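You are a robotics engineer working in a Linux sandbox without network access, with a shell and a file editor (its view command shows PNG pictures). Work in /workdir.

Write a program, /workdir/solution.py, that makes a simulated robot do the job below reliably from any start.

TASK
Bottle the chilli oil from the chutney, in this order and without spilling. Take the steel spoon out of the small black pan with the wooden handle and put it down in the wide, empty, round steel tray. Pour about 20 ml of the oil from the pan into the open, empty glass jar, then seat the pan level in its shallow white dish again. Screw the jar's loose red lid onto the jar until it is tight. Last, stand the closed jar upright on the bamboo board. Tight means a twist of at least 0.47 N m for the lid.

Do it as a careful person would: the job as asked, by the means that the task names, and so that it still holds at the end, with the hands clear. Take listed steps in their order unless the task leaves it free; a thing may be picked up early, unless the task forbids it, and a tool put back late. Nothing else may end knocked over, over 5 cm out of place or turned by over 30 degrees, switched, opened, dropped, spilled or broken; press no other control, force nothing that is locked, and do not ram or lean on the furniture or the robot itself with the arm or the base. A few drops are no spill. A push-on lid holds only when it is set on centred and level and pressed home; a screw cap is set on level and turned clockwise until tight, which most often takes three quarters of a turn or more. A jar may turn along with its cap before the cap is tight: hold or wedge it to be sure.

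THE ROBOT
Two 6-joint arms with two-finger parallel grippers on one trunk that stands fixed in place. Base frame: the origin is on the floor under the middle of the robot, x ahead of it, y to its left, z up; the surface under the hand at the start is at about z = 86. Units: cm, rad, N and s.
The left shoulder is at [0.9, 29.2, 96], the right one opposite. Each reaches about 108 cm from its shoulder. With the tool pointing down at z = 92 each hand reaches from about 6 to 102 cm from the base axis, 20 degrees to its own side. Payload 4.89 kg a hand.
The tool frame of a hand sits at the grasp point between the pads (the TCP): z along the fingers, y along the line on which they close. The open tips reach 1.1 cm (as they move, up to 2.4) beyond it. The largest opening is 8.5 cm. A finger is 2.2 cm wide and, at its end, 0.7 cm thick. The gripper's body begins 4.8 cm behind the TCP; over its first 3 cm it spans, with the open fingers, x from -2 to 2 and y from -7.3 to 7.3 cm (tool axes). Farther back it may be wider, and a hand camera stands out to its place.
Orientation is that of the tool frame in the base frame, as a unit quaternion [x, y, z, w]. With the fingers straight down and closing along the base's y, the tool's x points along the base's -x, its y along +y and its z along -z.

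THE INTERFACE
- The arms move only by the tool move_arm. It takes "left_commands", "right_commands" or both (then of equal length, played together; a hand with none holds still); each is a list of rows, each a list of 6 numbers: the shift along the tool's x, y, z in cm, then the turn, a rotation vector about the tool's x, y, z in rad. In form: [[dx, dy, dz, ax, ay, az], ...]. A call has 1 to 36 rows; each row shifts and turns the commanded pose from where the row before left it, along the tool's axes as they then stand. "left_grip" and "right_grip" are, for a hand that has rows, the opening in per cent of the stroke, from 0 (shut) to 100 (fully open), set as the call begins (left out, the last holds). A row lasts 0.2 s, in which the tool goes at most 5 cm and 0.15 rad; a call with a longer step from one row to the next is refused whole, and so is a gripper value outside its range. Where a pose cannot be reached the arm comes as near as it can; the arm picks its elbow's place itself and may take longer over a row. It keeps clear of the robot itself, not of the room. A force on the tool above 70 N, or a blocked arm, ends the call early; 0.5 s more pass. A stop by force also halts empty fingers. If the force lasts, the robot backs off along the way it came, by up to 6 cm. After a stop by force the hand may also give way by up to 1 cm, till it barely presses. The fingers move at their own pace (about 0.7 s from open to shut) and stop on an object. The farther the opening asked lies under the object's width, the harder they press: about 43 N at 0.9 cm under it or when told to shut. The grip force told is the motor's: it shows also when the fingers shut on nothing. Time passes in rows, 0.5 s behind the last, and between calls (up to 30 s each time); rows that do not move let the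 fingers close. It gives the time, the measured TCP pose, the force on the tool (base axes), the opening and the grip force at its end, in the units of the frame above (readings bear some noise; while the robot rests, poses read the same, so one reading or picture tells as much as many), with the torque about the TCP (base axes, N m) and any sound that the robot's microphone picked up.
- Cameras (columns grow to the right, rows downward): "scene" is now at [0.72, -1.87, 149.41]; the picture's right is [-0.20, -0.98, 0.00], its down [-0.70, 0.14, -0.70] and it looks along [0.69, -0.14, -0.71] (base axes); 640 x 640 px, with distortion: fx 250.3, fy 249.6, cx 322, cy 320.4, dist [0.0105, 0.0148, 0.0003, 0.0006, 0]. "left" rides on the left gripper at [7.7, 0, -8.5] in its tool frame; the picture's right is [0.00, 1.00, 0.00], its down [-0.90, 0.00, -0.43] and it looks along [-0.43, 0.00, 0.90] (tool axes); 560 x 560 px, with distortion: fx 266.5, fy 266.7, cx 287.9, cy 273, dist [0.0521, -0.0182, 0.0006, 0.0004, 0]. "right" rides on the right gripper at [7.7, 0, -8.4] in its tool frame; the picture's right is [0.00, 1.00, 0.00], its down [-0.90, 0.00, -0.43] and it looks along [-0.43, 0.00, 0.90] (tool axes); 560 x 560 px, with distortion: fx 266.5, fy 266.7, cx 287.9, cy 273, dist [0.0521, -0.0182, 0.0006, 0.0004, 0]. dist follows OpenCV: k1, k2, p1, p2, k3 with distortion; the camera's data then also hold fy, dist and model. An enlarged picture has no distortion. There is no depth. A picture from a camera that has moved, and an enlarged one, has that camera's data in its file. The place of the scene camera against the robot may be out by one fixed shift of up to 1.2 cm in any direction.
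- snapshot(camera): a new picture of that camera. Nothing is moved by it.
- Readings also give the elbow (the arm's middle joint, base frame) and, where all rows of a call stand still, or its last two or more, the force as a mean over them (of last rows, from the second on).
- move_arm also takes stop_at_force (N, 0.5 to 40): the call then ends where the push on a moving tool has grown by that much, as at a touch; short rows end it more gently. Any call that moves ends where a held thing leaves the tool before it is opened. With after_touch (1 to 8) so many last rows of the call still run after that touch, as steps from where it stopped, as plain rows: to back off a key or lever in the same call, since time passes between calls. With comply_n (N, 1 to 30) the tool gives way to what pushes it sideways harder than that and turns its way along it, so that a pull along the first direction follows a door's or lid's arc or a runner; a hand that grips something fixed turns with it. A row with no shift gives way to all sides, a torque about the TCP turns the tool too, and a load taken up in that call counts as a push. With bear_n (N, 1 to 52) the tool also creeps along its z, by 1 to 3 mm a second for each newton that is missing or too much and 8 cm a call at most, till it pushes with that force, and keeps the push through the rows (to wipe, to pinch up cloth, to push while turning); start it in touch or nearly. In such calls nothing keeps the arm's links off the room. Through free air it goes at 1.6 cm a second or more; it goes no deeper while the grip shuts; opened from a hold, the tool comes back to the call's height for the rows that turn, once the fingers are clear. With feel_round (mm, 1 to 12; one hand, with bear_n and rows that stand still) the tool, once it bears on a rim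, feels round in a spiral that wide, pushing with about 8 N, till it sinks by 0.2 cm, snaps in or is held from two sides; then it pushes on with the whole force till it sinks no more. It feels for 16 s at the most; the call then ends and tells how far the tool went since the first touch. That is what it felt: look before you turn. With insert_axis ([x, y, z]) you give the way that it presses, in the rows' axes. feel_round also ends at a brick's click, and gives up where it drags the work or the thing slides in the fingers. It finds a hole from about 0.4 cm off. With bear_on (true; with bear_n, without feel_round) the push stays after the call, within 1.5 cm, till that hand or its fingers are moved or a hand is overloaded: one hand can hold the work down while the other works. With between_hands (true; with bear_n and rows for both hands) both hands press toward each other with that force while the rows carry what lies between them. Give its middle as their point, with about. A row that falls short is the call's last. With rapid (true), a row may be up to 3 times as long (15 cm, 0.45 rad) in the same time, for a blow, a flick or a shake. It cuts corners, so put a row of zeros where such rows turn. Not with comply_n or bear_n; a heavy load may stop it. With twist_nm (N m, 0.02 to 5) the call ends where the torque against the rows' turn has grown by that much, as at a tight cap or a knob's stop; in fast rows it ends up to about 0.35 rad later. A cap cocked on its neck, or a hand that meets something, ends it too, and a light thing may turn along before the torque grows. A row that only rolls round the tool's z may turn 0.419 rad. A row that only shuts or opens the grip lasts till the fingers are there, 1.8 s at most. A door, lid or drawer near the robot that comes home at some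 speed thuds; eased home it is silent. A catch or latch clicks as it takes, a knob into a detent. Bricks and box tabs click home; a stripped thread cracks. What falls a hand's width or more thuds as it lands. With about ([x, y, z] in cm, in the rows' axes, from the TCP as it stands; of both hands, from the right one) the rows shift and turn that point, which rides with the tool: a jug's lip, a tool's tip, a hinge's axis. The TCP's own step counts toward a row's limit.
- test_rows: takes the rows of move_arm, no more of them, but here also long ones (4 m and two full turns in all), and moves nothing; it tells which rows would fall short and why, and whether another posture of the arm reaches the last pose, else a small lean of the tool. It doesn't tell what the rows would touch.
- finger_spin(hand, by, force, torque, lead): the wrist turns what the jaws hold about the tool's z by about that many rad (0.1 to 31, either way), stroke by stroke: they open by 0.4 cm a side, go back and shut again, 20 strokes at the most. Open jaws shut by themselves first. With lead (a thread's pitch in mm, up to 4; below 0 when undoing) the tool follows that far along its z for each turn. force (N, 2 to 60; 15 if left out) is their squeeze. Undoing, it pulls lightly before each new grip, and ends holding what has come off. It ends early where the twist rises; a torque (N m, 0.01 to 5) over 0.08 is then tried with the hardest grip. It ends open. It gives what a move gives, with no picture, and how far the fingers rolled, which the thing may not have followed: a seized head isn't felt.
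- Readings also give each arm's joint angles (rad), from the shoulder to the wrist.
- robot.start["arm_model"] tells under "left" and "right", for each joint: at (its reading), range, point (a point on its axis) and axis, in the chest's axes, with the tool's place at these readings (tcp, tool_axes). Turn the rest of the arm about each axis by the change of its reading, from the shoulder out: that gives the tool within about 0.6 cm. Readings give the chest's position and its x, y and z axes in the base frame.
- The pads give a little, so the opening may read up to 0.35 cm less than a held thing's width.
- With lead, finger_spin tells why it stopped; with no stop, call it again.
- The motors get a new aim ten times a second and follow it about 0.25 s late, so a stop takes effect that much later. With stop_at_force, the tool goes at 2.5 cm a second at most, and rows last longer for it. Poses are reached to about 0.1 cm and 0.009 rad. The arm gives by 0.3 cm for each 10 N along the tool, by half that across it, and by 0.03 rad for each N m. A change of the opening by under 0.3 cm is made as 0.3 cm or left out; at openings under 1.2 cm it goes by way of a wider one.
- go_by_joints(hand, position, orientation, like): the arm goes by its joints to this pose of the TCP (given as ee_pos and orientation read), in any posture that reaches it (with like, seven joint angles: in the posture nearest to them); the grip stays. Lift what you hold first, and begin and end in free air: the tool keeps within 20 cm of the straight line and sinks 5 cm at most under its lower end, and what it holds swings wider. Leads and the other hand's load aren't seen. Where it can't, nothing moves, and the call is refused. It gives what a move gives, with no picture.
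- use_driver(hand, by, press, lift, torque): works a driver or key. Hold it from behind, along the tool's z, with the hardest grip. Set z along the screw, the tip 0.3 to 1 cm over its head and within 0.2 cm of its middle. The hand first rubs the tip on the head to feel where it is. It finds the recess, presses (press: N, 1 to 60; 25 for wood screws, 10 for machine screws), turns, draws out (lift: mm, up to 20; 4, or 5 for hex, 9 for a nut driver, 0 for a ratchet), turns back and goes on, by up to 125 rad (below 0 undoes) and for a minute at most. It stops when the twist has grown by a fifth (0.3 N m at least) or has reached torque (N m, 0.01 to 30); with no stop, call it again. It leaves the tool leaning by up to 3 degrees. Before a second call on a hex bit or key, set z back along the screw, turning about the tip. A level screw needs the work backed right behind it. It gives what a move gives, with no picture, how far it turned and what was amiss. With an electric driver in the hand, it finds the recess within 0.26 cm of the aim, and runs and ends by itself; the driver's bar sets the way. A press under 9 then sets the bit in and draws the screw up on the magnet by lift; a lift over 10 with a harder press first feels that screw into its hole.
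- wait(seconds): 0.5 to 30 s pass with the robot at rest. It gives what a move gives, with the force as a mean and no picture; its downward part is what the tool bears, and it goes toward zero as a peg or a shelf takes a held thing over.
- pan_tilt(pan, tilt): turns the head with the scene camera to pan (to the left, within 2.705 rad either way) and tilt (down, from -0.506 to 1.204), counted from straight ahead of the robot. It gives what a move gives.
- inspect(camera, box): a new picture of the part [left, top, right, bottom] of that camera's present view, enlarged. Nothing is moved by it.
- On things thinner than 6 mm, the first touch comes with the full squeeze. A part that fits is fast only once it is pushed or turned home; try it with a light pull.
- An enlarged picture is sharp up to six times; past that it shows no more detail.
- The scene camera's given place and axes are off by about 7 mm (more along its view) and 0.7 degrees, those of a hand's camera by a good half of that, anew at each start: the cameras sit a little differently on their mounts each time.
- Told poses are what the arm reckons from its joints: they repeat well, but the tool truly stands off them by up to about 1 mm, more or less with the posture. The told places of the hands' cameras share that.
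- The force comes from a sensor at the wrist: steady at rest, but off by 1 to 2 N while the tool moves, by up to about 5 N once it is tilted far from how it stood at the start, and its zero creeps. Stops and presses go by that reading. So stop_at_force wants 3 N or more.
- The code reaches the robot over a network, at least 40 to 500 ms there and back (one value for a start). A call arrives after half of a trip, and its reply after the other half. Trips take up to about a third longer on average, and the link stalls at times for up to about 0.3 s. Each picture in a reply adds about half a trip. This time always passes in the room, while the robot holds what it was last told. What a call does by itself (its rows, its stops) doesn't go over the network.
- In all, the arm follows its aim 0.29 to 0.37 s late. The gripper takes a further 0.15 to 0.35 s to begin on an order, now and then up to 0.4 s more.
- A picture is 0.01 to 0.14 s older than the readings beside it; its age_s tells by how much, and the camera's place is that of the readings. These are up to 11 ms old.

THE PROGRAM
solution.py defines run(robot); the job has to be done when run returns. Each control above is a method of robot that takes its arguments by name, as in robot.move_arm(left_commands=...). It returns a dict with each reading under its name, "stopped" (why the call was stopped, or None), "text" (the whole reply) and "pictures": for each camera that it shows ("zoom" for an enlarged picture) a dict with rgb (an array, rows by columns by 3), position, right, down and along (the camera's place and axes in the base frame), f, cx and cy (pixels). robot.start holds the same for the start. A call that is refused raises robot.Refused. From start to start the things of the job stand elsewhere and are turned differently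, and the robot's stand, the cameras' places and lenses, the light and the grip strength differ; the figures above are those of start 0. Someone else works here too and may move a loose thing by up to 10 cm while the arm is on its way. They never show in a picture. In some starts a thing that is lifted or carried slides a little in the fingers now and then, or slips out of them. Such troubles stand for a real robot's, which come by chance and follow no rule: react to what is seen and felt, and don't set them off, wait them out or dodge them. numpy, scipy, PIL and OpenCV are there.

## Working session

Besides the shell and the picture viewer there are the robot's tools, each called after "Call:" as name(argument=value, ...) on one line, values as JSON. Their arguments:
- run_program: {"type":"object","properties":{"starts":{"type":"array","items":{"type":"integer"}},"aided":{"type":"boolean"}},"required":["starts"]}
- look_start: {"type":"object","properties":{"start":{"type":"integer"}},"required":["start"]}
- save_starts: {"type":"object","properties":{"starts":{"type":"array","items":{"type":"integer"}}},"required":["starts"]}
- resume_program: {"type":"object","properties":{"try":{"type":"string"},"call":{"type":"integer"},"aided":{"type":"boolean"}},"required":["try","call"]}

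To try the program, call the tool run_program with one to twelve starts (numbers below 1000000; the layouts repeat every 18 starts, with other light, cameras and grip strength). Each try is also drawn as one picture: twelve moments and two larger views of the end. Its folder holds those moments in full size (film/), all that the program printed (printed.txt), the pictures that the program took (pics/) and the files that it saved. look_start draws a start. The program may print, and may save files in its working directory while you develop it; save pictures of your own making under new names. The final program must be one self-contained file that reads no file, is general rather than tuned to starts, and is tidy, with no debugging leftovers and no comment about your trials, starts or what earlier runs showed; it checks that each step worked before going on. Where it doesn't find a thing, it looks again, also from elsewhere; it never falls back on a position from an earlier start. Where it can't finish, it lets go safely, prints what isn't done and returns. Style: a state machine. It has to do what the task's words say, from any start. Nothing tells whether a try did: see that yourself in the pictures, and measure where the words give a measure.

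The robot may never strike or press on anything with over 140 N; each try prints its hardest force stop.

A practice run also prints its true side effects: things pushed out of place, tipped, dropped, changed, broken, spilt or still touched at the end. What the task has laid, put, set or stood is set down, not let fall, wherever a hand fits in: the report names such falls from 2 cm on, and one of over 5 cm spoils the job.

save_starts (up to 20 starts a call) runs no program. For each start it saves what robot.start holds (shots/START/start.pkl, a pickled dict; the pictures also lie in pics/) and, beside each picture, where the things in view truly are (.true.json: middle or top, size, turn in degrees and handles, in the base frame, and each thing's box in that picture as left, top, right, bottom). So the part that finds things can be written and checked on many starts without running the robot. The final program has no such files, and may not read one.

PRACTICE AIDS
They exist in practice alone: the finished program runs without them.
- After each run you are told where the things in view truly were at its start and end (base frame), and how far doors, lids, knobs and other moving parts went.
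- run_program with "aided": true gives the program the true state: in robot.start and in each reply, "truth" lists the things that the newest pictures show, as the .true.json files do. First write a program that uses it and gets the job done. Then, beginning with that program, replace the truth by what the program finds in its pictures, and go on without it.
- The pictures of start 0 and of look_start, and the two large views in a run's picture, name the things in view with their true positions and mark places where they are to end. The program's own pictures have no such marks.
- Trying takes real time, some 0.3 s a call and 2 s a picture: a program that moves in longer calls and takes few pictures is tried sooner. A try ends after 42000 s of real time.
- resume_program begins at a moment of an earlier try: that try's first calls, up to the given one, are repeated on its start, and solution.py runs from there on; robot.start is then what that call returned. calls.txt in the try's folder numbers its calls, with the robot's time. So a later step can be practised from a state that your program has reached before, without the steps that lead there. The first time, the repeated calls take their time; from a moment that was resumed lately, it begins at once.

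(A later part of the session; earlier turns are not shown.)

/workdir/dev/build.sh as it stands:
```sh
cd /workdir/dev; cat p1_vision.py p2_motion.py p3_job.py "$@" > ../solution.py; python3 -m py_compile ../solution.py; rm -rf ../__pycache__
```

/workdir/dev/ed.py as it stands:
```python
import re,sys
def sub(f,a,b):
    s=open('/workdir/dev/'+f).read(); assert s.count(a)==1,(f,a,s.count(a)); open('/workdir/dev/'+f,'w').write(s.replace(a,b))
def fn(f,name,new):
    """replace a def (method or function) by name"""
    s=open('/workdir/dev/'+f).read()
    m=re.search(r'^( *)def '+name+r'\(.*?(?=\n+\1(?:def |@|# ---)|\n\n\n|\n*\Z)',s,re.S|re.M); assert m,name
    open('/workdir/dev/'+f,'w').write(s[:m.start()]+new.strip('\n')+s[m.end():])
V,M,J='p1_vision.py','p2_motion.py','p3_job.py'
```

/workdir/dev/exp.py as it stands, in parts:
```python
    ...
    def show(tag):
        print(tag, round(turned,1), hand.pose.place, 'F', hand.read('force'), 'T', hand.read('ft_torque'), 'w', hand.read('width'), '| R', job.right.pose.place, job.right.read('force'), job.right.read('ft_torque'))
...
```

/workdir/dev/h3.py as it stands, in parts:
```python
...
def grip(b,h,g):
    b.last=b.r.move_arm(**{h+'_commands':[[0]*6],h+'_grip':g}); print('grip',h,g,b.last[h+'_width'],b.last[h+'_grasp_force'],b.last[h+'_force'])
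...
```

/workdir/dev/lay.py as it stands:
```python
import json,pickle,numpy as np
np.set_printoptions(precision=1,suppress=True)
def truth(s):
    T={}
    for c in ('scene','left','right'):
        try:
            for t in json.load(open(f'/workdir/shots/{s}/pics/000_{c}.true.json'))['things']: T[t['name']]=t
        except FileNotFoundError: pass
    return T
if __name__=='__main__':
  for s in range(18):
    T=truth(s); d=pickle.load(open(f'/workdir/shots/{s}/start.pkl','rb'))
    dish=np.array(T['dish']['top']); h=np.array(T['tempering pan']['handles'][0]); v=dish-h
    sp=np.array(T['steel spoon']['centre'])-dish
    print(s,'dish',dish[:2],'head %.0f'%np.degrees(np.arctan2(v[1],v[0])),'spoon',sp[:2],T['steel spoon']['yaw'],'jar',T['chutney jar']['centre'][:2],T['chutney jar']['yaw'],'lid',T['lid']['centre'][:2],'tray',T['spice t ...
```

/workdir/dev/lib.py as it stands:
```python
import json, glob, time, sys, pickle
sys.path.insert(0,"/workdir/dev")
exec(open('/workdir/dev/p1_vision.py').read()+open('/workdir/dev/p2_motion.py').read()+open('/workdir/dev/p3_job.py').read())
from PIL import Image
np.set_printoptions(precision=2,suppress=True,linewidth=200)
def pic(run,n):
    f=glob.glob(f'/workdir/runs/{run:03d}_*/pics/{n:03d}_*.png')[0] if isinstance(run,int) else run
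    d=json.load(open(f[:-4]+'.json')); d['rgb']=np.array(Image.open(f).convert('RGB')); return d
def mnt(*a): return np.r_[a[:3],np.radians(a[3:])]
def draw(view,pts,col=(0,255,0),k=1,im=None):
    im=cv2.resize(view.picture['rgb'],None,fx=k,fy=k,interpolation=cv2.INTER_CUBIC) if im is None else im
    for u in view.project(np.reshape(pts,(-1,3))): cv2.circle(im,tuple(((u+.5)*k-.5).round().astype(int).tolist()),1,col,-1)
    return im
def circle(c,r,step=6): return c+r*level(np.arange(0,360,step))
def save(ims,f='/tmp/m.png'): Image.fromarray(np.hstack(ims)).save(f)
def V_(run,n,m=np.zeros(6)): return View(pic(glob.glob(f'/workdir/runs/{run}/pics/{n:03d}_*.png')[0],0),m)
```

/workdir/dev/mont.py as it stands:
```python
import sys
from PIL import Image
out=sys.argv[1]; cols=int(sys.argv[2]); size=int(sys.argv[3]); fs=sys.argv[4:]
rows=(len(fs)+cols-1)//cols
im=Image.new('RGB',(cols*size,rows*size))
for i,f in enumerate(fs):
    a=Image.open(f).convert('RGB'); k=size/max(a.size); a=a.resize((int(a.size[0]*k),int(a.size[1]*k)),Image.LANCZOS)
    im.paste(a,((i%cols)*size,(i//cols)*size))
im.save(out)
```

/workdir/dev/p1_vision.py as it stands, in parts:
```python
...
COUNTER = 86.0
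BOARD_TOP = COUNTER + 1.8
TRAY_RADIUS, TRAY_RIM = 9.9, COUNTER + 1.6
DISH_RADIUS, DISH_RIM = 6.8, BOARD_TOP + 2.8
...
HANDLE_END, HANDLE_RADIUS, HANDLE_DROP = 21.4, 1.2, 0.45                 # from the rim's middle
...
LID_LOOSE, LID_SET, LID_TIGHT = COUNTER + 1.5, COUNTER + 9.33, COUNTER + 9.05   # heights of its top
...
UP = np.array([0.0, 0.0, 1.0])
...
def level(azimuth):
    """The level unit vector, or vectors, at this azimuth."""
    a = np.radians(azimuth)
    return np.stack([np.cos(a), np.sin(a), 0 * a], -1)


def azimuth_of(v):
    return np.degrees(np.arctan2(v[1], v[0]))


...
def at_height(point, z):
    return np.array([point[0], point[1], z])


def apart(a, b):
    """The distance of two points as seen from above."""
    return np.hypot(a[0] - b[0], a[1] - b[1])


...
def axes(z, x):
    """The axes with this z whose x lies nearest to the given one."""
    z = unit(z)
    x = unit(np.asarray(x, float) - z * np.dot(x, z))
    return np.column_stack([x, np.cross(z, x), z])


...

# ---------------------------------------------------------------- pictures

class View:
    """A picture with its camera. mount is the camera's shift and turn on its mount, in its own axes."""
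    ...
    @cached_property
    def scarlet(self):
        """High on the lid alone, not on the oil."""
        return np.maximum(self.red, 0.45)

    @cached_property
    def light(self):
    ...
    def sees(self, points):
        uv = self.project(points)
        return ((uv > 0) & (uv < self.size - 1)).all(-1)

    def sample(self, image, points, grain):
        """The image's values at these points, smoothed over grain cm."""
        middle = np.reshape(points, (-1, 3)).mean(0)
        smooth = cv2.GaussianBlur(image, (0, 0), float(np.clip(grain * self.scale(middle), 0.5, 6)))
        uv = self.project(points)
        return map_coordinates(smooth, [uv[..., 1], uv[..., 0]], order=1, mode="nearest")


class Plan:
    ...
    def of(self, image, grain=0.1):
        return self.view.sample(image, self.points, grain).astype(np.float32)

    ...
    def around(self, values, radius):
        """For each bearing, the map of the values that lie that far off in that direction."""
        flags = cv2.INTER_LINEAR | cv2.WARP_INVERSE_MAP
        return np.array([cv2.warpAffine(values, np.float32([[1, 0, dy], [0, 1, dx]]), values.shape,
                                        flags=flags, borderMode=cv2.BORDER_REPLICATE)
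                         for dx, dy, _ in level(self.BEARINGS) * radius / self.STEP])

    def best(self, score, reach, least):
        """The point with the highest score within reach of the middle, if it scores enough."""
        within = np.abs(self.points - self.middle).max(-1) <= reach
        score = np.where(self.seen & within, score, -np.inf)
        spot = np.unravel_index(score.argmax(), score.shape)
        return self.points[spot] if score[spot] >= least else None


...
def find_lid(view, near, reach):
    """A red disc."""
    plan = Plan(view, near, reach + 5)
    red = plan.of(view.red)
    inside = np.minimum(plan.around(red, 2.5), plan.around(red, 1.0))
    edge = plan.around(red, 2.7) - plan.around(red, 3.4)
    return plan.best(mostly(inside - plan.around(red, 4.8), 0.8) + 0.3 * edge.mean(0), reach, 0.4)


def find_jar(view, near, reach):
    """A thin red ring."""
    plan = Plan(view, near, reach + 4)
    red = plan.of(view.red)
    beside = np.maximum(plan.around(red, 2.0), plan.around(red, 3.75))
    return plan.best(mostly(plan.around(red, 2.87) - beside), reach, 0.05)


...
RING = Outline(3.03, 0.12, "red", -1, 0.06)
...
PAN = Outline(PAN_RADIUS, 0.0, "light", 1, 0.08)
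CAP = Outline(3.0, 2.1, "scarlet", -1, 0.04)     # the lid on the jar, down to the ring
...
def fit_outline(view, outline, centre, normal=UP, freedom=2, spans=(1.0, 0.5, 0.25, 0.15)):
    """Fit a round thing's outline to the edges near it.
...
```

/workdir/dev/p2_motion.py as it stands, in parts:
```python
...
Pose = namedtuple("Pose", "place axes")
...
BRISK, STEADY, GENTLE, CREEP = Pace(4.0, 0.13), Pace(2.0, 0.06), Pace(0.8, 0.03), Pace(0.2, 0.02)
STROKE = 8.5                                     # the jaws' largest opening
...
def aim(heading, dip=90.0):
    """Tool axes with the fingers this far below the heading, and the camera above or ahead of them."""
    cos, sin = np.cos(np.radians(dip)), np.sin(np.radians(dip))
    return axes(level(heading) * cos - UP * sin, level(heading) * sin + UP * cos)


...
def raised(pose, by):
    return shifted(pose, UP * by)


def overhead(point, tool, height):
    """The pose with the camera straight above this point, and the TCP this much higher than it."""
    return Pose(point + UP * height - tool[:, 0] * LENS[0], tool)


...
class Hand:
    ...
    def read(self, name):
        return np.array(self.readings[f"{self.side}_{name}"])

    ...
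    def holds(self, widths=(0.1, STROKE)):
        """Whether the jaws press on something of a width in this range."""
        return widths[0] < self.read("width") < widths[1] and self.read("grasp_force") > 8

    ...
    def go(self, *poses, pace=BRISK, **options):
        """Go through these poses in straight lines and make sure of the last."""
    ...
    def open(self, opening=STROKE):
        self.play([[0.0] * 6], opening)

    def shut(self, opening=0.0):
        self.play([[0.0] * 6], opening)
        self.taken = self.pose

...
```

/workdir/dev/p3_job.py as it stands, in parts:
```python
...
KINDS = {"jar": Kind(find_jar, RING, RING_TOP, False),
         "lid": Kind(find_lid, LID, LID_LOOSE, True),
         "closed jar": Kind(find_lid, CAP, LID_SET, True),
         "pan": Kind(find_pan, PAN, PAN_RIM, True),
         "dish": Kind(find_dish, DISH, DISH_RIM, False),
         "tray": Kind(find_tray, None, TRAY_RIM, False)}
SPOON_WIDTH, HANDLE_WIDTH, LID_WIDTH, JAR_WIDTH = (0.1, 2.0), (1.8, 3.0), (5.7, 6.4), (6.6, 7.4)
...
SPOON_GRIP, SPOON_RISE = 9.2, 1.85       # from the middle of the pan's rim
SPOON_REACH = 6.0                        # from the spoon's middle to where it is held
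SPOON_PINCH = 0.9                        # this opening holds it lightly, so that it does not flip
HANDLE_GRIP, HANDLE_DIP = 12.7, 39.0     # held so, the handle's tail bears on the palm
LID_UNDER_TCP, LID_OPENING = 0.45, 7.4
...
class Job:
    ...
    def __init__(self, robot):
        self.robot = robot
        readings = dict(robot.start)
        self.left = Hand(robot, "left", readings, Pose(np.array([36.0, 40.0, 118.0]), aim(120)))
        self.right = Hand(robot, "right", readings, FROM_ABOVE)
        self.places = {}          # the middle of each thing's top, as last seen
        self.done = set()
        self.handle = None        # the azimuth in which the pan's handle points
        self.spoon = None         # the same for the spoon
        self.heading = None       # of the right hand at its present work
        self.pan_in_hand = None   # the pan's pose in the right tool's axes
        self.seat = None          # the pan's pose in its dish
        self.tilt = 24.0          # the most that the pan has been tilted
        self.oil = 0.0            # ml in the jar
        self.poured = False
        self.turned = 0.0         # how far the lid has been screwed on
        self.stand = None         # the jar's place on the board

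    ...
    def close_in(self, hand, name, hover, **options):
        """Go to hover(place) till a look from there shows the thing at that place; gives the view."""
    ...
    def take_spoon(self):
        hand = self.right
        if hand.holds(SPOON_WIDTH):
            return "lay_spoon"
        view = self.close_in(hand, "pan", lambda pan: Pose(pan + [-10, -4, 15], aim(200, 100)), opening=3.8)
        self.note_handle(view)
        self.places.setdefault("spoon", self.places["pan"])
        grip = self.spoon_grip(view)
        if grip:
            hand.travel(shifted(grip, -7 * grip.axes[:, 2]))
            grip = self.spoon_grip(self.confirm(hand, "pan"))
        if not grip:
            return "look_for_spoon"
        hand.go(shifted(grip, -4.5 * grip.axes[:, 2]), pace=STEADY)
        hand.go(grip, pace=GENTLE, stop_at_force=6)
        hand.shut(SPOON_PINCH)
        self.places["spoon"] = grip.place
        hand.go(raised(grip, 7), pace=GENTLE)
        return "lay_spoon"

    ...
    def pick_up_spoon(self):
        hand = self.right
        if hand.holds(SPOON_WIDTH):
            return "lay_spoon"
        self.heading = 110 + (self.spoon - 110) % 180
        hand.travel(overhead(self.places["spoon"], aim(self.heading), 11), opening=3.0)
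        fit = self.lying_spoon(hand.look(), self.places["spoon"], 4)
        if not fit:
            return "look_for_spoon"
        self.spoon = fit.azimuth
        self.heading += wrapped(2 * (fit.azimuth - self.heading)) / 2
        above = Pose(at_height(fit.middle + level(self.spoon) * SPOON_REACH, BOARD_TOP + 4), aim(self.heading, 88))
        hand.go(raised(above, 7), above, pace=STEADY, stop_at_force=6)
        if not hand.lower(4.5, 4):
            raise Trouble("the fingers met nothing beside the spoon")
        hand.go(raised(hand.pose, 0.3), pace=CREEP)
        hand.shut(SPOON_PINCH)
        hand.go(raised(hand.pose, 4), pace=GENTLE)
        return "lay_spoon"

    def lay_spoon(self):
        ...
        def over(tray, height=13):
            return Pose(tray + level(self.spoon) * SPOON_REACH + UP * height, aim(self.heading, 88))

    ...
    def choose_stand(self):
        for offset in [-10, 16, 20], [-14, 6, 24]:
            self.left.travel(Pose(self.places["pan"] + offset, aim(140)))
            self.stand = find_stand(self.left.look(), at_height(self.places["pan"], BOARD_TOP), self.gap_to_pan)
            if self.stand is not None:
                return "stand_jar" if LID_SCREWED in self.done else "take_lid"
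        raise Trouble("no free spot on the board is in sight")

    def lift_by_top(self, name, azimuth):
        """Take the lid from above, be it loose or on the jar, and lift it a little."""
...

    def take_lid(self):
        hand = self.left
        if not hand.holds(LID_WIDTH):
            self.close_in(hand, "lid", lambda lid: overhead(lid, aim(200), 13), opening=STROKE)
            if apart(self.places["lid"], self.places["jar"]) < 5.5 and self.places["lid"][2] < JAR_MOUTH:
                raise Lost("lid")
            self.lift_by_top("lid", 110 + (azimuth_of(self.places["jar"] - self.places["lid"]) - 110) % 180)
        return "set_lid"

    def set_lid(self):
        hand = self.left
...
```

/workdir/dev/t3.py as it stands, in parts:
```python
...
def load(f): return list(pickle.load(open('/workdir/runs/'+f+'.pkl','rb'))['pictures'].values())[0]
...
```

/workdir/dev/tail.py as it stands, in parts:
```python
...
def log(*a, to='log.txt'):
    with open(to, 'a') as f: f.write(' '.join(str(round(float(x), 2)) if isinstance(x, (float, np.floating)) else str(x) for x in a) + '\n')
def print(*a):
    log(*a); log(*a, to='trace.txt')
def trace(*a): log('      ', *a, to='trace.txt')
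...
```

View /tmp/m.png

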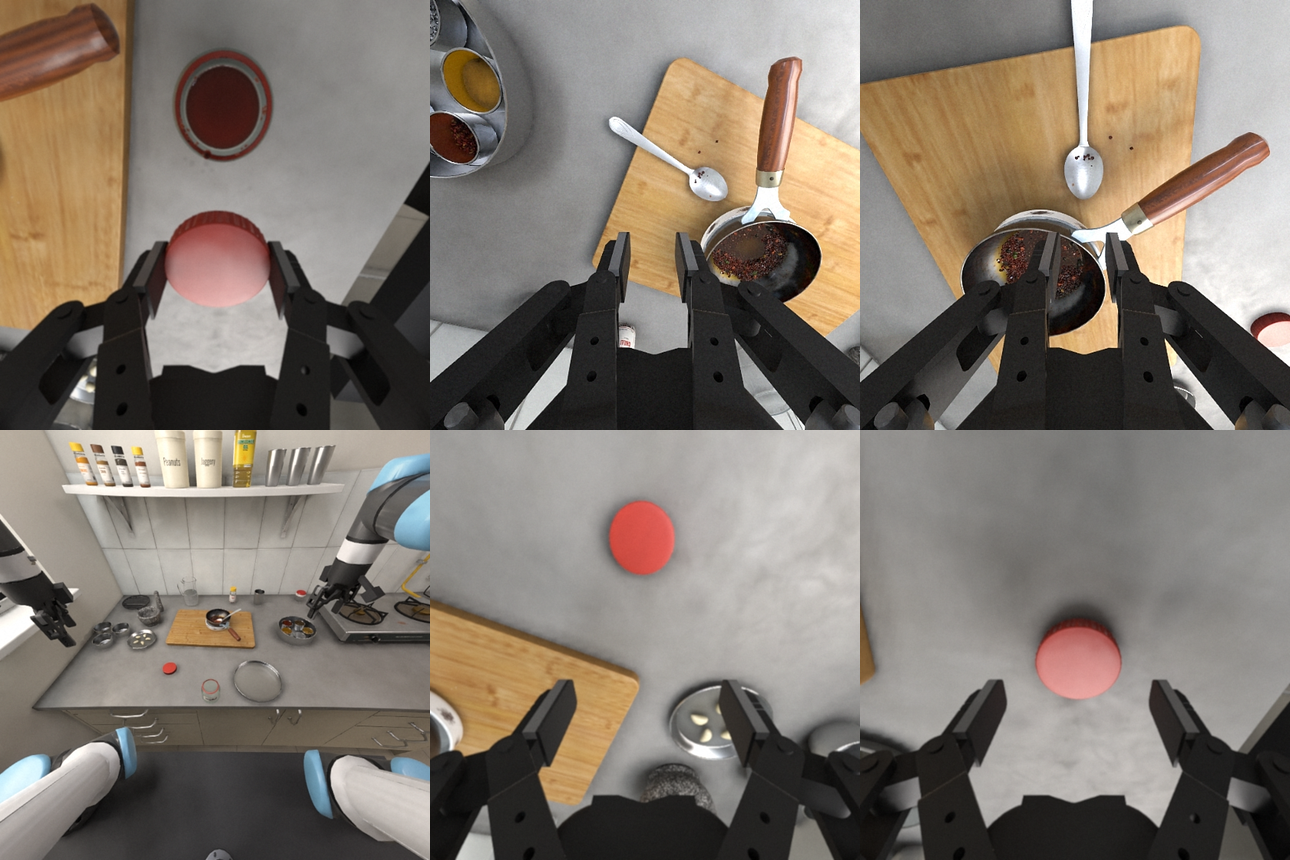

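```bash
cd /workdir/dev; cat > /tmp/e.py <<'EOF'
exec(open('/workdir/dev/ed.py').read())
fn(V,'scarlet','''
    def scarlet(self):
        """High on the lid, also where it shines, but not on the dark oil."""
        return np.maximum(self.red - 0.45 * np.clip((160 - self.rgb[..., 0]) / 60, 0, 1), 0)
''')
sub(V,'''        within = np.abs(self.points - self.middle).max(-1) <= reach
''','''        within = (np.abs(self.points - self.middle).max(-1) <= reach) & (self.points[..., 0] > NEAREST)
''')
sub(V,'''BOARD_TOP = COUNTER + 1.8
''','''NEAREST = 26.0                           # nearer than this is the robot, not the counter
BOARD_TOP = COUNTER + 1.8
''')
sub(V,'''    red = plan.of(view.red)
    inside = np.minimum(plan.around(red, 2.5)''','''    red = plan.of(view.scarlet)
    inside = np.minimum(plan.around(red, 2.5)''')
sub(V,'0.3 * edge.mean(0), reach, 0.4)','0.3 * edge.mean(0), reach, 0.25)')
sub(V,'''    beside = np.maximum(plan.around(red, 2.0), plan.around(red, 3.75))
''','''    beside = np.maximum(np.minimum(plan.around(red, 2.0), plan.around(red, 2.45)), plan.around(red, 3.75))
''')
sub(J,'''SPOON_REACH = 6.0                        # from the spoon's middle to where it is held
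SPOON_PINCH = 0.9                        # this opening holds it lightly, so that it does not flip
''','''Pinch = namedtuple("Pinch", "reach opening")   # from the spoon's middle; light, so that it does not flip
AT_THE_END, AT_THE_ARCH = Pinch(6.0, 0.9), Pinch(1.5, 0.35)
''')
sub(J,'''        hand.shut(SPOON_PINCH)
        self.places["spoon"] = grip.place
''','''        self.pinch, self.places["spoon"] = AT_THE_END, grip.place
        hand.shut(self.pinch.opening)
''')
sub(J,'''        self.spoon = fit.azimuth
        self.heading +=''','''        self.spoon, self.pinch = fit.azimuth, AT_THE_ARCH
        self.heading +=''')
sub(J,'''        above = Pose(at_height(fit.middle + level(self.spoon) * SPOON_REACH, BOARD_TOP + 4), aim(self.heading, 88))
        hand.go(raised(above, 7), above, pace=STEADY, stop_at_force=6)
''','''        above = Pose(at_height(fit.middle + level(self.spoon) * self.pinch.reach, BOARD_TOP + 4), aim(self.heading, 88))
        hand.go(raised(above, 6), pace=STEADY)
        hand.go(above, pace=GENTLE, stop_at_force=6)
''')
sub(J,'''        hand.go(raised(hand.pose, 0.3), pace=CREEP)
        hand.shut(SPOON_PINCH)
''','''        hand.go(raised(hand.pose, 0.15), pace=CREEP)
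        hand.shut(self.pinch.opening)
''')
sub(J,'level(self.spoon) * SPOON_REACH + UP * height','level(self.spoon) * self.pinch.reach + UP * height')
sub(J,'''        self.heading = None ''','''        self.pinch = None         # how the spoon is held
        self.heading = None ''')
fn(J,'take_lid','''
    def take_lid(self):
        hand = self.left
        if not hand.holds(LID_WIDTH):
            self.close_in(hand, "lid", lambda lid: overhead(lid, aim(180), 13), opening=STROKE)
            to_jar = self.places["jar"] - self.places["lid"]
            beside_jar = 4 < np.linalg.norm(to_jar[:2]) < 13
            self.lift_by_top("lid", 110 + (azimuth_of(to_jar) - 110) % 180 if beside_jar else 180)
        return "set_lid"
''')
EOF
python3 /tmp/e.py; cat > /tmp/t.py <<'EOF'
exec(open('/workdir/dev/lib.py').read())
from lay import truth
import re
def errs(v,s):
    T=truth(s%18); tr={'pan':T['dish']['top'],'jar':T['chutney jar']['centre'],'lid':T['lid']['centre'],'tray':T['spice tin lid']['centre']}
    out=[]
    for n in tr:
        p=KINDS[n].find(v,np.array([55,0,KINDS[n].height]),52); out.append(None if p is None else round(float(apart(p,tr[n])),1))
    return out
for d in sorted(glob.glob('/workdir/runs/01[24]_*')):
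    f=sorted(glob.glob(d+'/pics/*scene.png'))[1]; print(d[-11:],errs(View(pic(f,0)),int(d.split('start')[1])),end='; ')
print()
for s in range(18):
    d=pickle.load(open(f'/workdir/shots/{s}/start.pkl','rb')); print(s,errs(View(d['pictures']['scene']),s),end='; ')
print()
for run,n,jar in [('014_start0',201,[57,-6.5,93.27])]:
    v=V_(run,n); p=find_jar(v,np.array(jar),14); print(p,fit_outline(v,RING,p), find_lid(v,at_height(jar,LID_SET),3), find_lid(v,at_height(jar,LID_LOOSE),3))
m9=mnt(0.04,-0.02,-0.47,-0.2,-0.21,-0.11); m13=mnt(0.11,0.09,-0.28,-0.04,-0.28,-0.16); r13=mnt(0.11,-0.07,-0.46,0.09,0.02,-0.01)
def sp(v,p):
    q=find_lid(v,np.array(p),14); f=fit_outline(v,CAP,q); f=fit_outline(v,CAP,f.centre,freedom=3,spans=(.5,.25,.15)); return f.centre,round(f.share,2)
for n in (266,282,311): print(n,*sp(V_('013_start13',n,m13),[45.5,-4.2,95.33]), '|', *sp(V_('013_start13',n+1,r13),[45.5,-4.2,95.33]))
print(*sp(V_('012_start9',248,m9),[69.4,19.4,96.85]))
EOF
python3 /tmp/t.py; cd ../runs;  grep -h -E 'oil_in_jar|ml of' 014_start2/trace.txt | awk '{printf "%s ", $2}'; echo; grep -h -E 'dish|lying' 014_start[0126]/trace.txt | grep -v places
```

```text
/012_start1 [0.4, 0.7, 0.9, 0.9]; 012_start13 [1.2, 1.4, 1.6, 1.2]; /012_start5 [0.6, 0.9, 0.8, 0.5]; /012_start9 [1.0, 0.4, 0.8, 0.8]; /014_start0 [1.0, 1.2, 0.8, 1.4]; /014_start1 [0.4, 0.7, 0.9, 0.9]; /014_start2 [4.7, 2.7, 3.2, 2.0]; /014_start5 [0.6, 0.7, 0.8, 0.5]; /014_start6 [1.6, 1.3, 1.2, 0.7]; /014_start7 [1.6, 0.5, 0.4, 1.4]; 
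0 [0.6, 1.0, 0.6, 1.6]; 1 [0.5, 1.1, 1.1, 1.1]; 2 [4.7, 3.0, 3.2, 2.3]; 3 [0.2, 0.7, 0.8, 1.1]; 4 [0.8, 1.2, 1.8, 0.7]; 5 [0.7, 0.7, 0.8, 0.5]; 6 [1.9, 1.3, 1.2, 0.7]; 7 [1.9, 0.5, 0.4, 1.1]; 8 [1.4, 0.6, 0.8, 0.5]; 9 [1.0, 0.7, 0.8, 0.8]; 10 [1.9, 1.1, 1.0, 1.3]; 11 [0.7, 0.7, 0.5, 0.8]; 12 [1.0, 0.4, 0.6, 0.8]; 13 [1.3, 1.3, 1.6, 1.1]; 14 [5.1, 3.7, 4.0, 3.5]; 15 [1.5, 0.7, 1.1, 0.5]; 16 [1.9, 1.4, 1.5, 1.5]; 17 [2.6, 1.4, 1.3, 1.0]; 
[57.  -6.5 93.3] Fit(centre=array([56.9, -6.5, 93.3]), normal=array([0., 0., 1.]), share=np.float64(0.9833333333333333)) None None
266 [45.5 -4.2 95.4] 1.0 | [45.3 -4.4 95.3] 0.93
282 [45.5 -4.3 95.1] 1.0 | [45.3 -4.4 95.1] 0.91
311 [44.9 -4.9 95. ] 0.99 | [44.8 -4.8 95. ] 0.75
[69.3 19.2 96.9] 0.92
0.0 0.0 0.0 0.0 0.0 0.0 4.0 4.0 13.93 15.33 16.72 16.72 18.12 18.12 18.81 20.21 18.12 18.81 18.12 ml 
       find_lying_spoon 0.77 [ 50. -32.  87.] 276.0
       fit_outline dish 2 [82.62  0.47 90.6 ] d [0.14 0.46 0.  ] tilt 0.0 share 0.47
       find_lying_spoon 0.66 [ 52.75 -18.5   87.  ] 276.0
       fit_outline dish 2 [87.63  5.3  90.6 ] d [0.16 0.43 0.  ] tilt 0.0 share 0.51
       find_lying_spoon 0.71 [ 46.   -27.75  87.  ] 276.0
       fit_outline dish 2 [82.68  0.23 90.6 ] d [0.13 0.61 0.  ] tilt 0.0 share 0.48
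       find_lying_spoon 0.64 [ 51.75 -31.5   87.  ] 276.0
       fit_outline dish 2 [87.62  5.39 90.6 ] d [0.18 0.47 0.  ] tilt 0.0 share 0.47
```

```bash
cd /workdir/dev; sh build.sh tail.py; cat > show.sh <<'EOF'
for d in /workdir/runs/$1_*; do echo "== $(basename $d)"; grep -v -E 'survey|calibrate_' $d/log.txt | sed "s/stopped in row//; s/; the commanded pose is now the measured one//; s/hand would fall short//" | cut -c1-130 | awk '{printf "%s|", $0} END {print ""}' | sed 's/  */ /g; s/ s / /g' | cut -c1-${2:-900}; done
EOF
```

```text
(no output)
```

Call:
run_program(starts=[0,5,7])

```text
start 0: the program ran to its end; ended at 371 s after 250 calls; force stops 0; side effects: none; picture: runs/015_start0/film.png
truly, at the start (base frame, cm): steel spoon middle [82.7, -5.1, 93.0], turned -84.0 degrees; spice tin lid middle [49.8, -32.7, 86.8], turned -68.0 degrees; tempering pan middle [76.2, -1.9, 91.7], turned -90.0 degrees; chutney jar middle [56.8, -6.7, 90.4], turned -156.0 degrees; dish top [82.4, 0.3, 88.6], turned -90.0 degrees; bamboo board middle [81.3, 3.5, 86.9], turned -94.0 degrees; lid middle [52.0, 22.0, 86.7], turned -90.0 degrees
truly, at the end (base frame, cm): steel spoon middle [49.6, -32.2, 87.1], turned -83.0 degrees; spice tin lid middle [49.8, -32.3, 86.8], turned -67.0 degrees; tempering pan middle [76.4, -1.8, 91.7], turned -91.0 degrees; chutney jar middle [74.4, 19.4, 92.2], turned -159.0 degrees; dish top [82.4, 0.3, 88.6], turned -90.0 degrees; bamboo board middle [81.3, 3.5, 86.9], turned -94.0 degrees; rock salt cup middle [70.3, -41.5, 88.2], turned -90.0 degrees; turmeric cup middle [74.2, -36.1, 88.2], turned -90.0 degrees; round spice tin middle [76.0, -41.5, 88.6], turned -90.0 degrees; split gram cup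 middle [74.2, -46.9, 88.2], turned -90.0 degrees; chilli flakes cup middle [80.6, -38.2, 88.2], turned -90.0 degrees; cumin seeds cup middle [80.6, -44.9, 88.2], turned -90.0 degrees; garlic clove middle [68.2, 39.2, 87.0], turned -142.0 degrees
truly, parts that move: small burner knob turns from 0 (shut) to 160 (open) degrees: 0 at the start, 0 to 0 on the way, 0 at the end; right counter cupboard door turns from 0 (shut) to 94 (open) degrees: 0 at the start, 0 to 0 on the way, 0 at the end; top left counter drawer slides from 0 (shut) to 705 (open) mm: 0 at the start, 0 to 0 on the way, 0 at the end; left counter cupboard door turns from 0 (shut) to 94 (open) degrees: 0 at the start, 0 to 0 on the way, 0 at the end

start 5: the program ran to its end; ended at 184 s after 130 calls; force stops 0; side effects: none; picture: runs/015_start5/film.png
truly, at the start (base frame, cm): steel spoon middle [82.7, -5.1, 93.0], turned -84.0 degrees; spice tin lid middle [46.3, -28.5, 86.8], turned 123.0 degrees; tempering pan middle [76.2, -1.9, 91.7], turned -90.0 degrees; chutney jar middle [40.7, 18.1, 90.4], turned 110.0 degrees; dish top [82.4, 0.3, 88.6], turned -90.0 degrees; bamboo board middle [81.3, 3.5, 86.9], turned -94.0 degrees; lid middle [52.0, 22.0, 86.7], turned -90.0 degrees; garlic clove middle [68.2, 39.2, 87.0], turned -142.0 degrees; garlic clove middle [71.4, 37.3, 87.0], turned -90.0 degrees; garlic clove middle [68.8, 42.9, 87.0], turned 126.0 degrees; small steel plate middle [71.0, 40.5, 86.8], turned -90.0 degrees; garlic clove middle [74.0, 39.9, 87.0], turned 2.0 degrees; garlic clove middle [72.5, 43.0, 87.0], turned 94.0 degrees
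truly, at the end (base frame, cm): steel spoon middle [46.4, -28.9, 87.1], turned -80.0 degrees; spice tin lid middle [46.3, -28.1, 86.8], turned 123.0 degrees; tempering pan middle [62.5, 0.4, 90.9], turned -73.0 degrees; chutney jar middle [40.7, 18.1, 90.4], turned 110.0 degrees; dish top [82.5, 0.3, 88.6], turned -90.0 degrees; bamboo board middle [81.3, 3.5, 86.9], turned -94.0 degrees; rock salt cup middle [70.3, -41.5, 88.2], turned -90.0 degrees; turmeric cup middle [74.2, -36.1, 88.2], turned -90.0 degrees; round spice tin middle [76.0, -41.5, 88.6], turned -90.0 degrees; split gram cup middle [74.2, -46.9, 88.2], turned -90.0 degrees; chilli flakes cup middle [80.6, -38.2, 88.2], turned -90.0 degrees; cumin seeds cup middle [80.6, -44.9, 88.2], turned -90.0 degrees; lid middle [52.0, 22.0, 86.7], turned -90.0 degrees; garlic clove middle [68.2, 39.2, 87.0], turned -142.0 degrees
truly, parts that move: small burner knob turns from 0 (shut) to 160 (open) degrees: 0 at the start, 0 to 0 on the way, 0 at the end; right counter cupboard door turns from 0 (shut) to 94 (open) degrees: 0 at the start, 0 to 0 on the way, 0 at the end; top left counter drawer slides from 0 (shut) to 705 (open) mm: 0 at the start, 0 to 0 on the way, 0 at the end

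start 7: the program ran to its end; ended at 361 s after 240 calls; force stops 0; side effects: none; picture: runs/015_start7/film.png
truly, at the start (base frame, cm): steel spoon middle [77.7, -5.0, 93.0], turned -84.0 degrees; spice tin lid middle [41.0, -16.4, 86.8], turned 114.0 degrees; tempering pan middle [71.2, -1.9, 91.7], turned -90.0 degrees; chutney jar middle [34.1, 3.0, 90.4], turned -87.0 degrees; dish top [77.4, 0.3, 88.6], turned -90.0 degrees; bamboo board middle [76.3, 3.5, 86.9], turned -94.0 degrees; lid middle [47.0, 22.0, 86.7], turned -90.0 degrees; garlic clove middle [63.2, 39.2, 87.0], turned -142.0 degrees; garlic clove middle [66.4, 37.3, 87.0], turned -90.0 degrees; garlic clove middle [63.8, 42.9, 87.0], turned 126.0 degrees; small steel plate middle [66.0, 40.5, 86.8], turned -90.0 degrees; garlic clove middle [69.0, 39.9, 87.0], turned 2.0 degrees; garlic clove middle [67.5, 43.1, 87.0], turned 94.0 degrees
truly, at the end (base frame, cm): steel spoon middle [40.6, -16.4, 87.1], turned -81.0 degrees; spice tin lid middle [41.0, -16.4, 86.8], turned 114.0 degrees; tempering pan middle [71.3, -1.9, 91.7], turned -88.0 degrees; chutney jar middle [69.1, 18.9, 92.2], turned -89.0 degrees; dish top [77.4, 0.3, 88.6], turned -90.0 degrees; bamboo board middle [76.3, 3.5, 86.9], turned -94.0 degrees; rock salt cup middle [65.3, -41.5, 88.2], turned -90.0 degrees; turmeric cup middle [69.2, -36.1, 88.2], turned -90.0 degrees; round spice tin middle [71.0, -41.5, 88.6], turned -90.0 degrees; split gram cup middle [69.2, -46.9, 88.2], turned -90.0 degrees; chilli flakes cup middle [75.6, -38.2, 88.2], turned -90.0 degrees; cumin seeds cup middle [75.6, -44.9, 88.2], turned -90.0 degrees; garlic clove middle [63.2, 39.2, 87.0], turned -142.0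 degrees; garlic clove middle [63.8, 42.9, 87.0], turned 126.0 degrees; garlic clove middle [66.4, 37.3, 87.0], turned -90.0 degrees; small steel plate middle [66.0, 40.5, 86.8], turned -90.0 degrees
truly, parts that move: left counter cupboard door turns from 0 (shut) to 94 (open) degrees: 0 at the start, 0 to 0 on the way, 0 at the end; top left counter drawer slides from 0 (shut) to 705 (open) mm: 0 at the start, 0 to 0 on the way, 0 at the end
```

```bash
sh /workdir/dev/show.sh 015 1300
```

```text
== 015_start0
 57 take_spoon| 74 lay_spoon| the tray has moved| 82 lay_spoon| 95 turn_wrist| it found no way there; nothing moved| 100 turn_wrist| 106 take_pan| 120 watch_jar| 132 pour| 20 ml of oil are in the jar| 210 seat_pan| 223 check_pan| 228 choose_stand| 232 take_lid| 245 set_lid| 259 check_lid| 261 hold_jar| 278 screw_lid| 335 tighten_lid| the lid took 0.73 N m after 261 degrees| 348 stand_jar| 364 check_jar|The job is done.|
== 015_start5
 57 take_spoon| 77 lay_spoon| 93 turn_wrist| 102 take_pan| the pan is not firm in the hand| 114 take_pan| 128 watch_jar| 140 pour| TEXT 96 ['t: 142.4', ' 9 (right hand): the held thing left the tool']| the right hand stopped: 9 (right hand): the held thing left the tool| 142 pour| 142 take_pan| the pan is not in sight| 145 take_pan| the pan is not in sight| 158 take_pan| the pan is not in sight| 168 take_pan| the pan is not in sight|Not done: about 20 ml of oil in the jar; pan level in its dish; lid tight; jar on the board|
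== 015_start7
 56 take_spoon| 75 lay_spoon| 92 turn_wrist| 101 take_pan| 115 watch_jar| 126 pour| 20 ml of oil are in the jar| 200 seat_pan| 213 check_pan| 218 choose_stand| 222 take_lid| 236 set_lid| 248 check_lid| 251 hold_jar| 267 screw_lid| 323 tighten_lid| the lid took 0.69 N m after 260 degrees| 336 stand_jar| 354 check_jar|The job is done.|
```

```bash
cd /workdir/runs; awk '/take_pan/{p=1} p' 015_start5/trace.txt | grep -v places | cut -c1-170 | head -64; ls 015_start5/pics/*.png | sed 's/.*\///' | tail -24 | tr '\n' ' '
```

```text
  102 s  take_pan
       66 105.4 R 11 [ 72.02  -5.54 100.16] F [-0.6  1.  -1.1] Tz -0.13 w 4.72 0.0 
       fit_outline pan 2 [82.43 -0.17 94.25] d [0.1  0.16 0.  ] tilt 0.0 share 1.0
       fit_outline pan 3 [82.46 -0.15 94.18] d [ 0.03  0.02 -0.07] tilt 0.0 share 1.0
       find_handle 203.75
       68 107.2 R 2 [71.55 -4.98 98.14] F [-0.3  1.1 -1.3] Tz -0.13 w 4.72 0.0 
       fit_outline pan 2 [82.43 -0.18 94.18] d [0.21 0.22 0.  ] tilt 0.0 share 1.0
       fit_outline pan 3 [82.45 -0.17 94.14] d [ 0.03  0.01 -0.04] tilt 0.0 share 1.0
       70 110.7 R 7 [71.55 -4.97 93.08] F [-0.5  1.  -1.1] Tz -0.12 w 4.72 0.1 
       71 112.4 R 1 [71.54 -4.97 93.09] F [-0.5  1.5 -1.2] Tz -0.17 w 2.32 29.5 
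       fit_outline pan 5 [82.46 -0.18 94.05] d [-0.   -0.03 -0.14] tilt 0.13 share 1.0
       73 114.4 R 3 [71.56 -5.02 94.86] F [-0.5  1.2 -1.8] Tz -0.14 w 2.4 0.0 
       fit_outline pan 5 [82.22 -0.35 94.09] d [-0.22 -0.2  -1.8 ] tilt 0.25 share 1.0
         the pan is not firm in the hand
  114 s  take_pan
       76 116.8 R 4 [71.53 -4.91 99.79] F [-0.2  1.  -1. ] Tz -0.11 w 4.72 0.1 
       fit_outline pan 2 [82.16 -0.23 94.  ] d [-0.03  0.16  0.  ] tilt 0.0 share 0.75
       fit_outline pan 3 [82.06 -0.23 94.19] d [-0.1   0.    0.19] tilt 0.0 share 1.0
       find_handle 206.25
       78 118.5 R 1 [71.4  -5.49 98.09] F [-0.6  1.3 -0.9] Tz -0.15 w 4.72 0.1 
       fit_outline pan 2 [82.01 -0.26 94.19] d [-0.05  0.22  0.  ] tilt 0.0 share 1.0
       fit_outline pan 3 [82.03 -0.25 94.15] d [ 0.02  0.01 -0.04] tilt 0.0 share 1.0
       80 121.8 R 7 [71.42 -5.54 93.17] F [ 0.2  1.5 -0.6] Tz -0.13 w 4.72 0.1 
       81 124.2 R 1 [71.42 -5.55 93.17] F [ 0.   1.5 -0.7] Tz -0.15 w 2.32 29.4 
       fit_outline pan 5 [82.04 -0.25 94.05] d [-0.02 -0.02 -0.14] tilt 0.11 share 0.99
       83 126.5 R 3 [71.36 -5.55 94.72] F [-0.1  1.1 -5.8] Tz -0.12 w 2.32 30.0 
       fit_outline pan 5 [82.03 -0.27 95.31] d [ 0.04 -0.01 -0.31] tilt 1.47 share 1.0
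       85 128.4 R 3 [71.36 -5.55 96.8 ] F [-0.1  1.2 -5.6] Tz -0.14 w 2.32 29.6 
       fit_outline pan 5 [82.   -0.28 97.66] d [-0.   -0.01 -0.06] tilt 0.13 share 1.0
  128 s  watch_jar
       87 130.9 R 4 [ 71.67  -4.88 101.35] F [-0.6  1.1 -5.8] Tz -0.17 w 2.32 29.8 
       fit_outline pan 5 [ 82.53  -0.02 102.19] d [ 0.02  0.04 -0.01] tilt 0.14 share 1.0
       90 134.2 L 8 [ 40.7   24.22 106.29] F [ 0.4 -1.4  0.7] Tz -0.01 w 8.52 0.1 
       fit_outline ring 2 [40.72 18.18 93.27] d [ 0.03 -0.02  0.  ] tilt 0.0 share 1.0
       93 137.1 L 6 [42.39 27.69 95.01] F [ 1.7 -2.3  1.3] Tz -0.23 w 8.52 0.0 
       94 139.6 L 6 [42.45 27.69 90.91] F [ 1.2 -2.   0.4] Tz -0.17 w 8.52 0.1 
  140 s  pour
       96 142.4 R 17 [ 57.85  -0.43 101.27] F [ 0.  -0.1 -1.6] Tz 0.01 w 0.0 22.8 stopped in row 9 (right hand): the held thing left the tool; the commanded 
   TEXT 96 ['t: 142.4', 'stopped in row 9 (right hand): the held thing left the tool; the commanded pose is now the measured one']
         the right hand stopped: stopped in row 9 (right hand): the held thing left the tool; the commanded pose is now the measured one
  142 s  pour
  142 s  take_pan
       98 144.7 R 5 [55.9   2.36 99.93] F [-0.1  1.1 -1.4] Tz -0.12 w 4.72 0.0 
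       fit_outline pan 2 [52.3  -4.24 94.  ] d [-0.32  0.39  0.  ] tilt 0.0 share 0.0
       fit_outline pan 3 [52.35 -4.33 93.9 ] d [ 0.05 -0.09 -0.1 ] tilt 0.0 share 0.0
         the pan is not in sight
  145 s  take_pan
       101 148.9 L 12 [ 35.93  39.99 117.98] F [-0.1 -0.5  0. ] Tz 0.0 w 8.52 0.1 
       103 152.3 R 11 [ 54.92 -32.   112.07] F [ 0.1  2.  -1.4] Tz -0.19 w 4.72 0.0 
       107 157.6 R 11 [56.48 -0.72 99.73] F [-0.5  1.5 -1.5] Tz -0.16 w 4.72 0.1 
       fit_outline pan 2 [52.7  -7.56 94.  ] d [-0.42  0.32  0.  ] tilt 0.0 share 0.0
       fit_outline pan 3 [52.43 -6.33 95.62] d [-0.27  1.23  1.62] tilt 0.0 share 0.11
         the pan is not in sight
  158 s  take_pan
       110 159.6 L 1 [ 36.05  39.98 117.99] F [-0.6 -0.2  0.3] Tz -0.01 w 8.52 0.0 
       112 162.9 R 11 [ 54.92 -32.03 111.89] F [-0.6  2.  -1.8] Tz -0.24 w 4.72 0.0 
       116 168.2 R 11 [56.56 -0.66 99.77] F [-0.3  1.4 -1.3] Tz -0.14 w 4.72 0.1 
       fit_outline pan 2 [52.89 -7.23 94.  ] d [-0.22  0.65  0.  ] tilt 0.0 share 0.07
       fit_outline pan 3 [52.94 -7.37 93.85] d [ 0.05 -0.14 -0.15] tilt 0.0 share 0.0
         the pan is not in sight
  168 s  take_pan
       119 170.2 L 1 [ 36.03  40.02 117.96] F [ 0.  -0.3  0.3] Tz 0.01 w 8.52 0.0 
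       121 173.5 R 11 [ 54.87 -31.97 112.1 ] F [ 0.1  2.2 -1.9] Tz -0.22 w 4.72 0.2 
       125 178.9 R 11 [56.59 -0.7  99.82] F [-0.7  1.2 -1.2] Tz -0.13 w 4.72 0.0 
052_right.png 057_right.png 067_right.png 069_right.png 074_right.png 082_right.png 084_right.png 088_right.png 090_right.png 093_right.png 096_right.png 099_right.png 102_right.png 104_right.png 106_right.png 110_left.png 114_left.png 119_right.png 126_scene.png 129_right.png 136_scene.png 139_right.png 146_scene.png 149_right.png 
```

```bash
cd /workdir/runs; python3 ../dev/mont.py /tmp/m.png 3 430 015_start5/pics/{082_right,088_right,090_right,119_right,129_right}.png; python3 - <<'EOF'
from PIL import Image
im=Image.open('/tmp/m.png'); im.paste(Image.open('/workdir/runs/015_start5/pics/126_scene.png').crop((220,230,420,430)).resize((430,430),Image.LANCZOS),(860,430)); im.save('/tmp/m.png')
EOF
cat 015_start5/printed.txt; grep -h 'find_handle' 01[45]_*/trace.txt | tr '\n' ' ' | sed 's/ *find_handle//g'; grep -h ' w 2.3' 01[45]_*/trace.txt | awk '{print $NF}' | sort -n | uniq -c | awk '{printf "%s ", int($2)}' | tr ' ' '\n' | uniq | tr '\n' ' '
```

```text
 206.75 206.5 207.5 207.5 207.25 203.75 206.75 207.0 206.75 206.5 206.75 206.75 206.75 203.75 206.25 206.5 209.25 26 27 28 29 30 42 43 44 
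```

View /tmp/m.png

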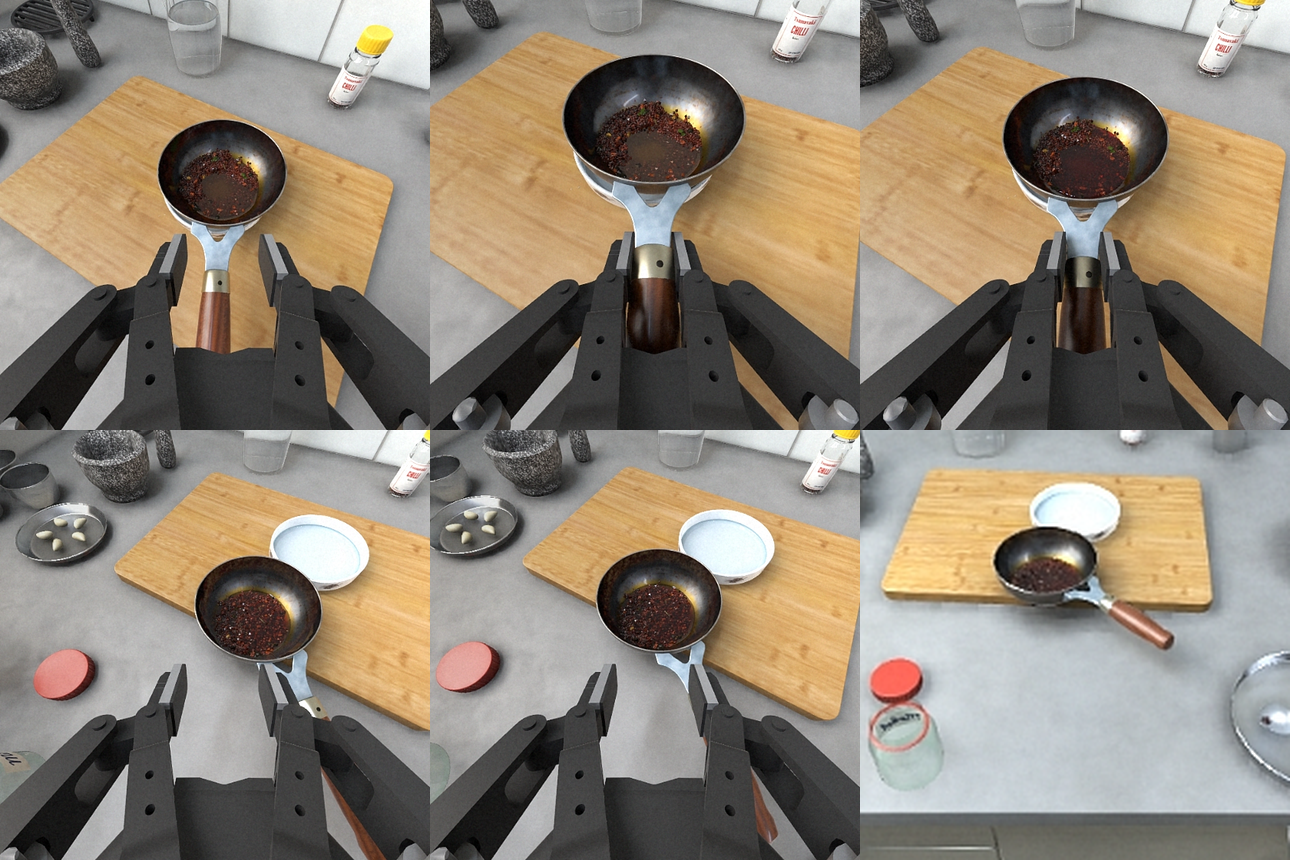

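```bash
cd /workdir/dev
cat > /tmp/e.py <<'EOF'
exec(open('/workdir/dev/ed.py').read())
fn(V,'find_handle','''
def find_handle(view, pan, normal=UP):
    """The direction of the pan's wooden handle, reddish and darker than what lies beside it, or None."""
    frame = axes(normal, [1, 0, 0])
    outward, across = (level(np.arange(0, 360, 0.25) + quarter) @ frame.T for quarter in (0, 90))
    line = pan + outward * np.linspace(13, 15.5, 6)[:, None, None] - normal * HANDLE_DROP
    probes = line + across * np.array([-1.45, -0.85, 0.85, 1.45])[:, None, None, None]
    red = view.sample(view.red, probes, 0.2)[[1, 2]].mean((0, 1)) * view.sees(line).all(0)
    green = np.log(view.sample(view.rgb[..., 1], probes, 0.12) + 25).mean(1)
    edges = green[[0, 3]] - green[[1, 2]]
    score = gaussian_filter1d((edges.min(0) + edges.mean(0)) * (red > 0.15), 2.0, mode="wrap")
    return outward[score.argmax()] if score.max() > 0.15 else None
''')
EOF
python3 /tmp/e.py; cat > /tmp/t.py <<'EOF'
exec(open('/workdir/dev/lib.py').read())
import re
for d in sorted(glob.glob('/workdir/runs/01[45]_*')):
    tr=open(d+'/trace.txt').read()
    m=re.findall(r'solve_mount \[(.*?)\] \[(.*?)\]',tr)[1]; m=mnt(*map(float,(m[0]+' '+m[1]).split()))
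    pan=np.array([float(x) for x in re.findall(r'pan 3 \[(.*?)\]',tr)[0].split()]); out=[]
    for f in sorted(glob.glob(d+'/pics/0[5-9]*_right.png'))[:9]:
        v=View(pic(f,0),m); fit=fit_outline(v,PAN,pan,freedom=3)
        if fit.share>0.7 and apart(fit.centre,pan)<1:
            h=find_handle(v,fit.centre); out.append((f[-13:-10],None if h is None else float(azimuth_of(h)%360)))
    ds=[np.array([float(x) for x in a.split()]) for a in re.findall(r'pan 5 \[.*?\] d \[(.*?)\]',tr)]
    print(d[-10:],' '.join(f'{a}:{b and round(b,1)}' for a,b in out),'| big d',[x.round(1).tolist() for x in ds if np.linalg.norm(x)>0.4])
EOF
python3 /tmp/t.py
```

```text
014_start0 051:206.5 056:206.5 081:206.5 083:206.5 087:None | big d []
014_start1 051:207.5 055:210.0 081:207.5 083:207.2 087:207.8 089:207.8 | big d [[0.3, -0.2, -0.4], [0.2, -0.2, -0.8]]
014_start2 054:207.2 057:207.2 062:209.5 090:203.7 092:203.7 | big d []
014_start5 052:206.8 057:209.0 073:208.8 083:208.8 087:208.8 097:208.8 | big d []
014_start6 054:207.0 057:207.0 063:206.8 089:206.8 091:206.8 095:None | big d []
014_start7 051:206.5 056:206.5 | big d []
015_start0 051:206.8 056:206.5 090:206.5 092:206.5 | big d []
015_start5 052:206.8 057:206.8 082:204.0 084:203.7 088:None 090:None | big d [[-0.2, -0.2, -1.8]]
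015_start7 051:206.5 056:206.5 084:209.2 086:209.2 090:207.8 | big d [[-0.1, 0.1, -0.5]]<string>:359: RuntimeWarning: invalid value encountered in divide
```

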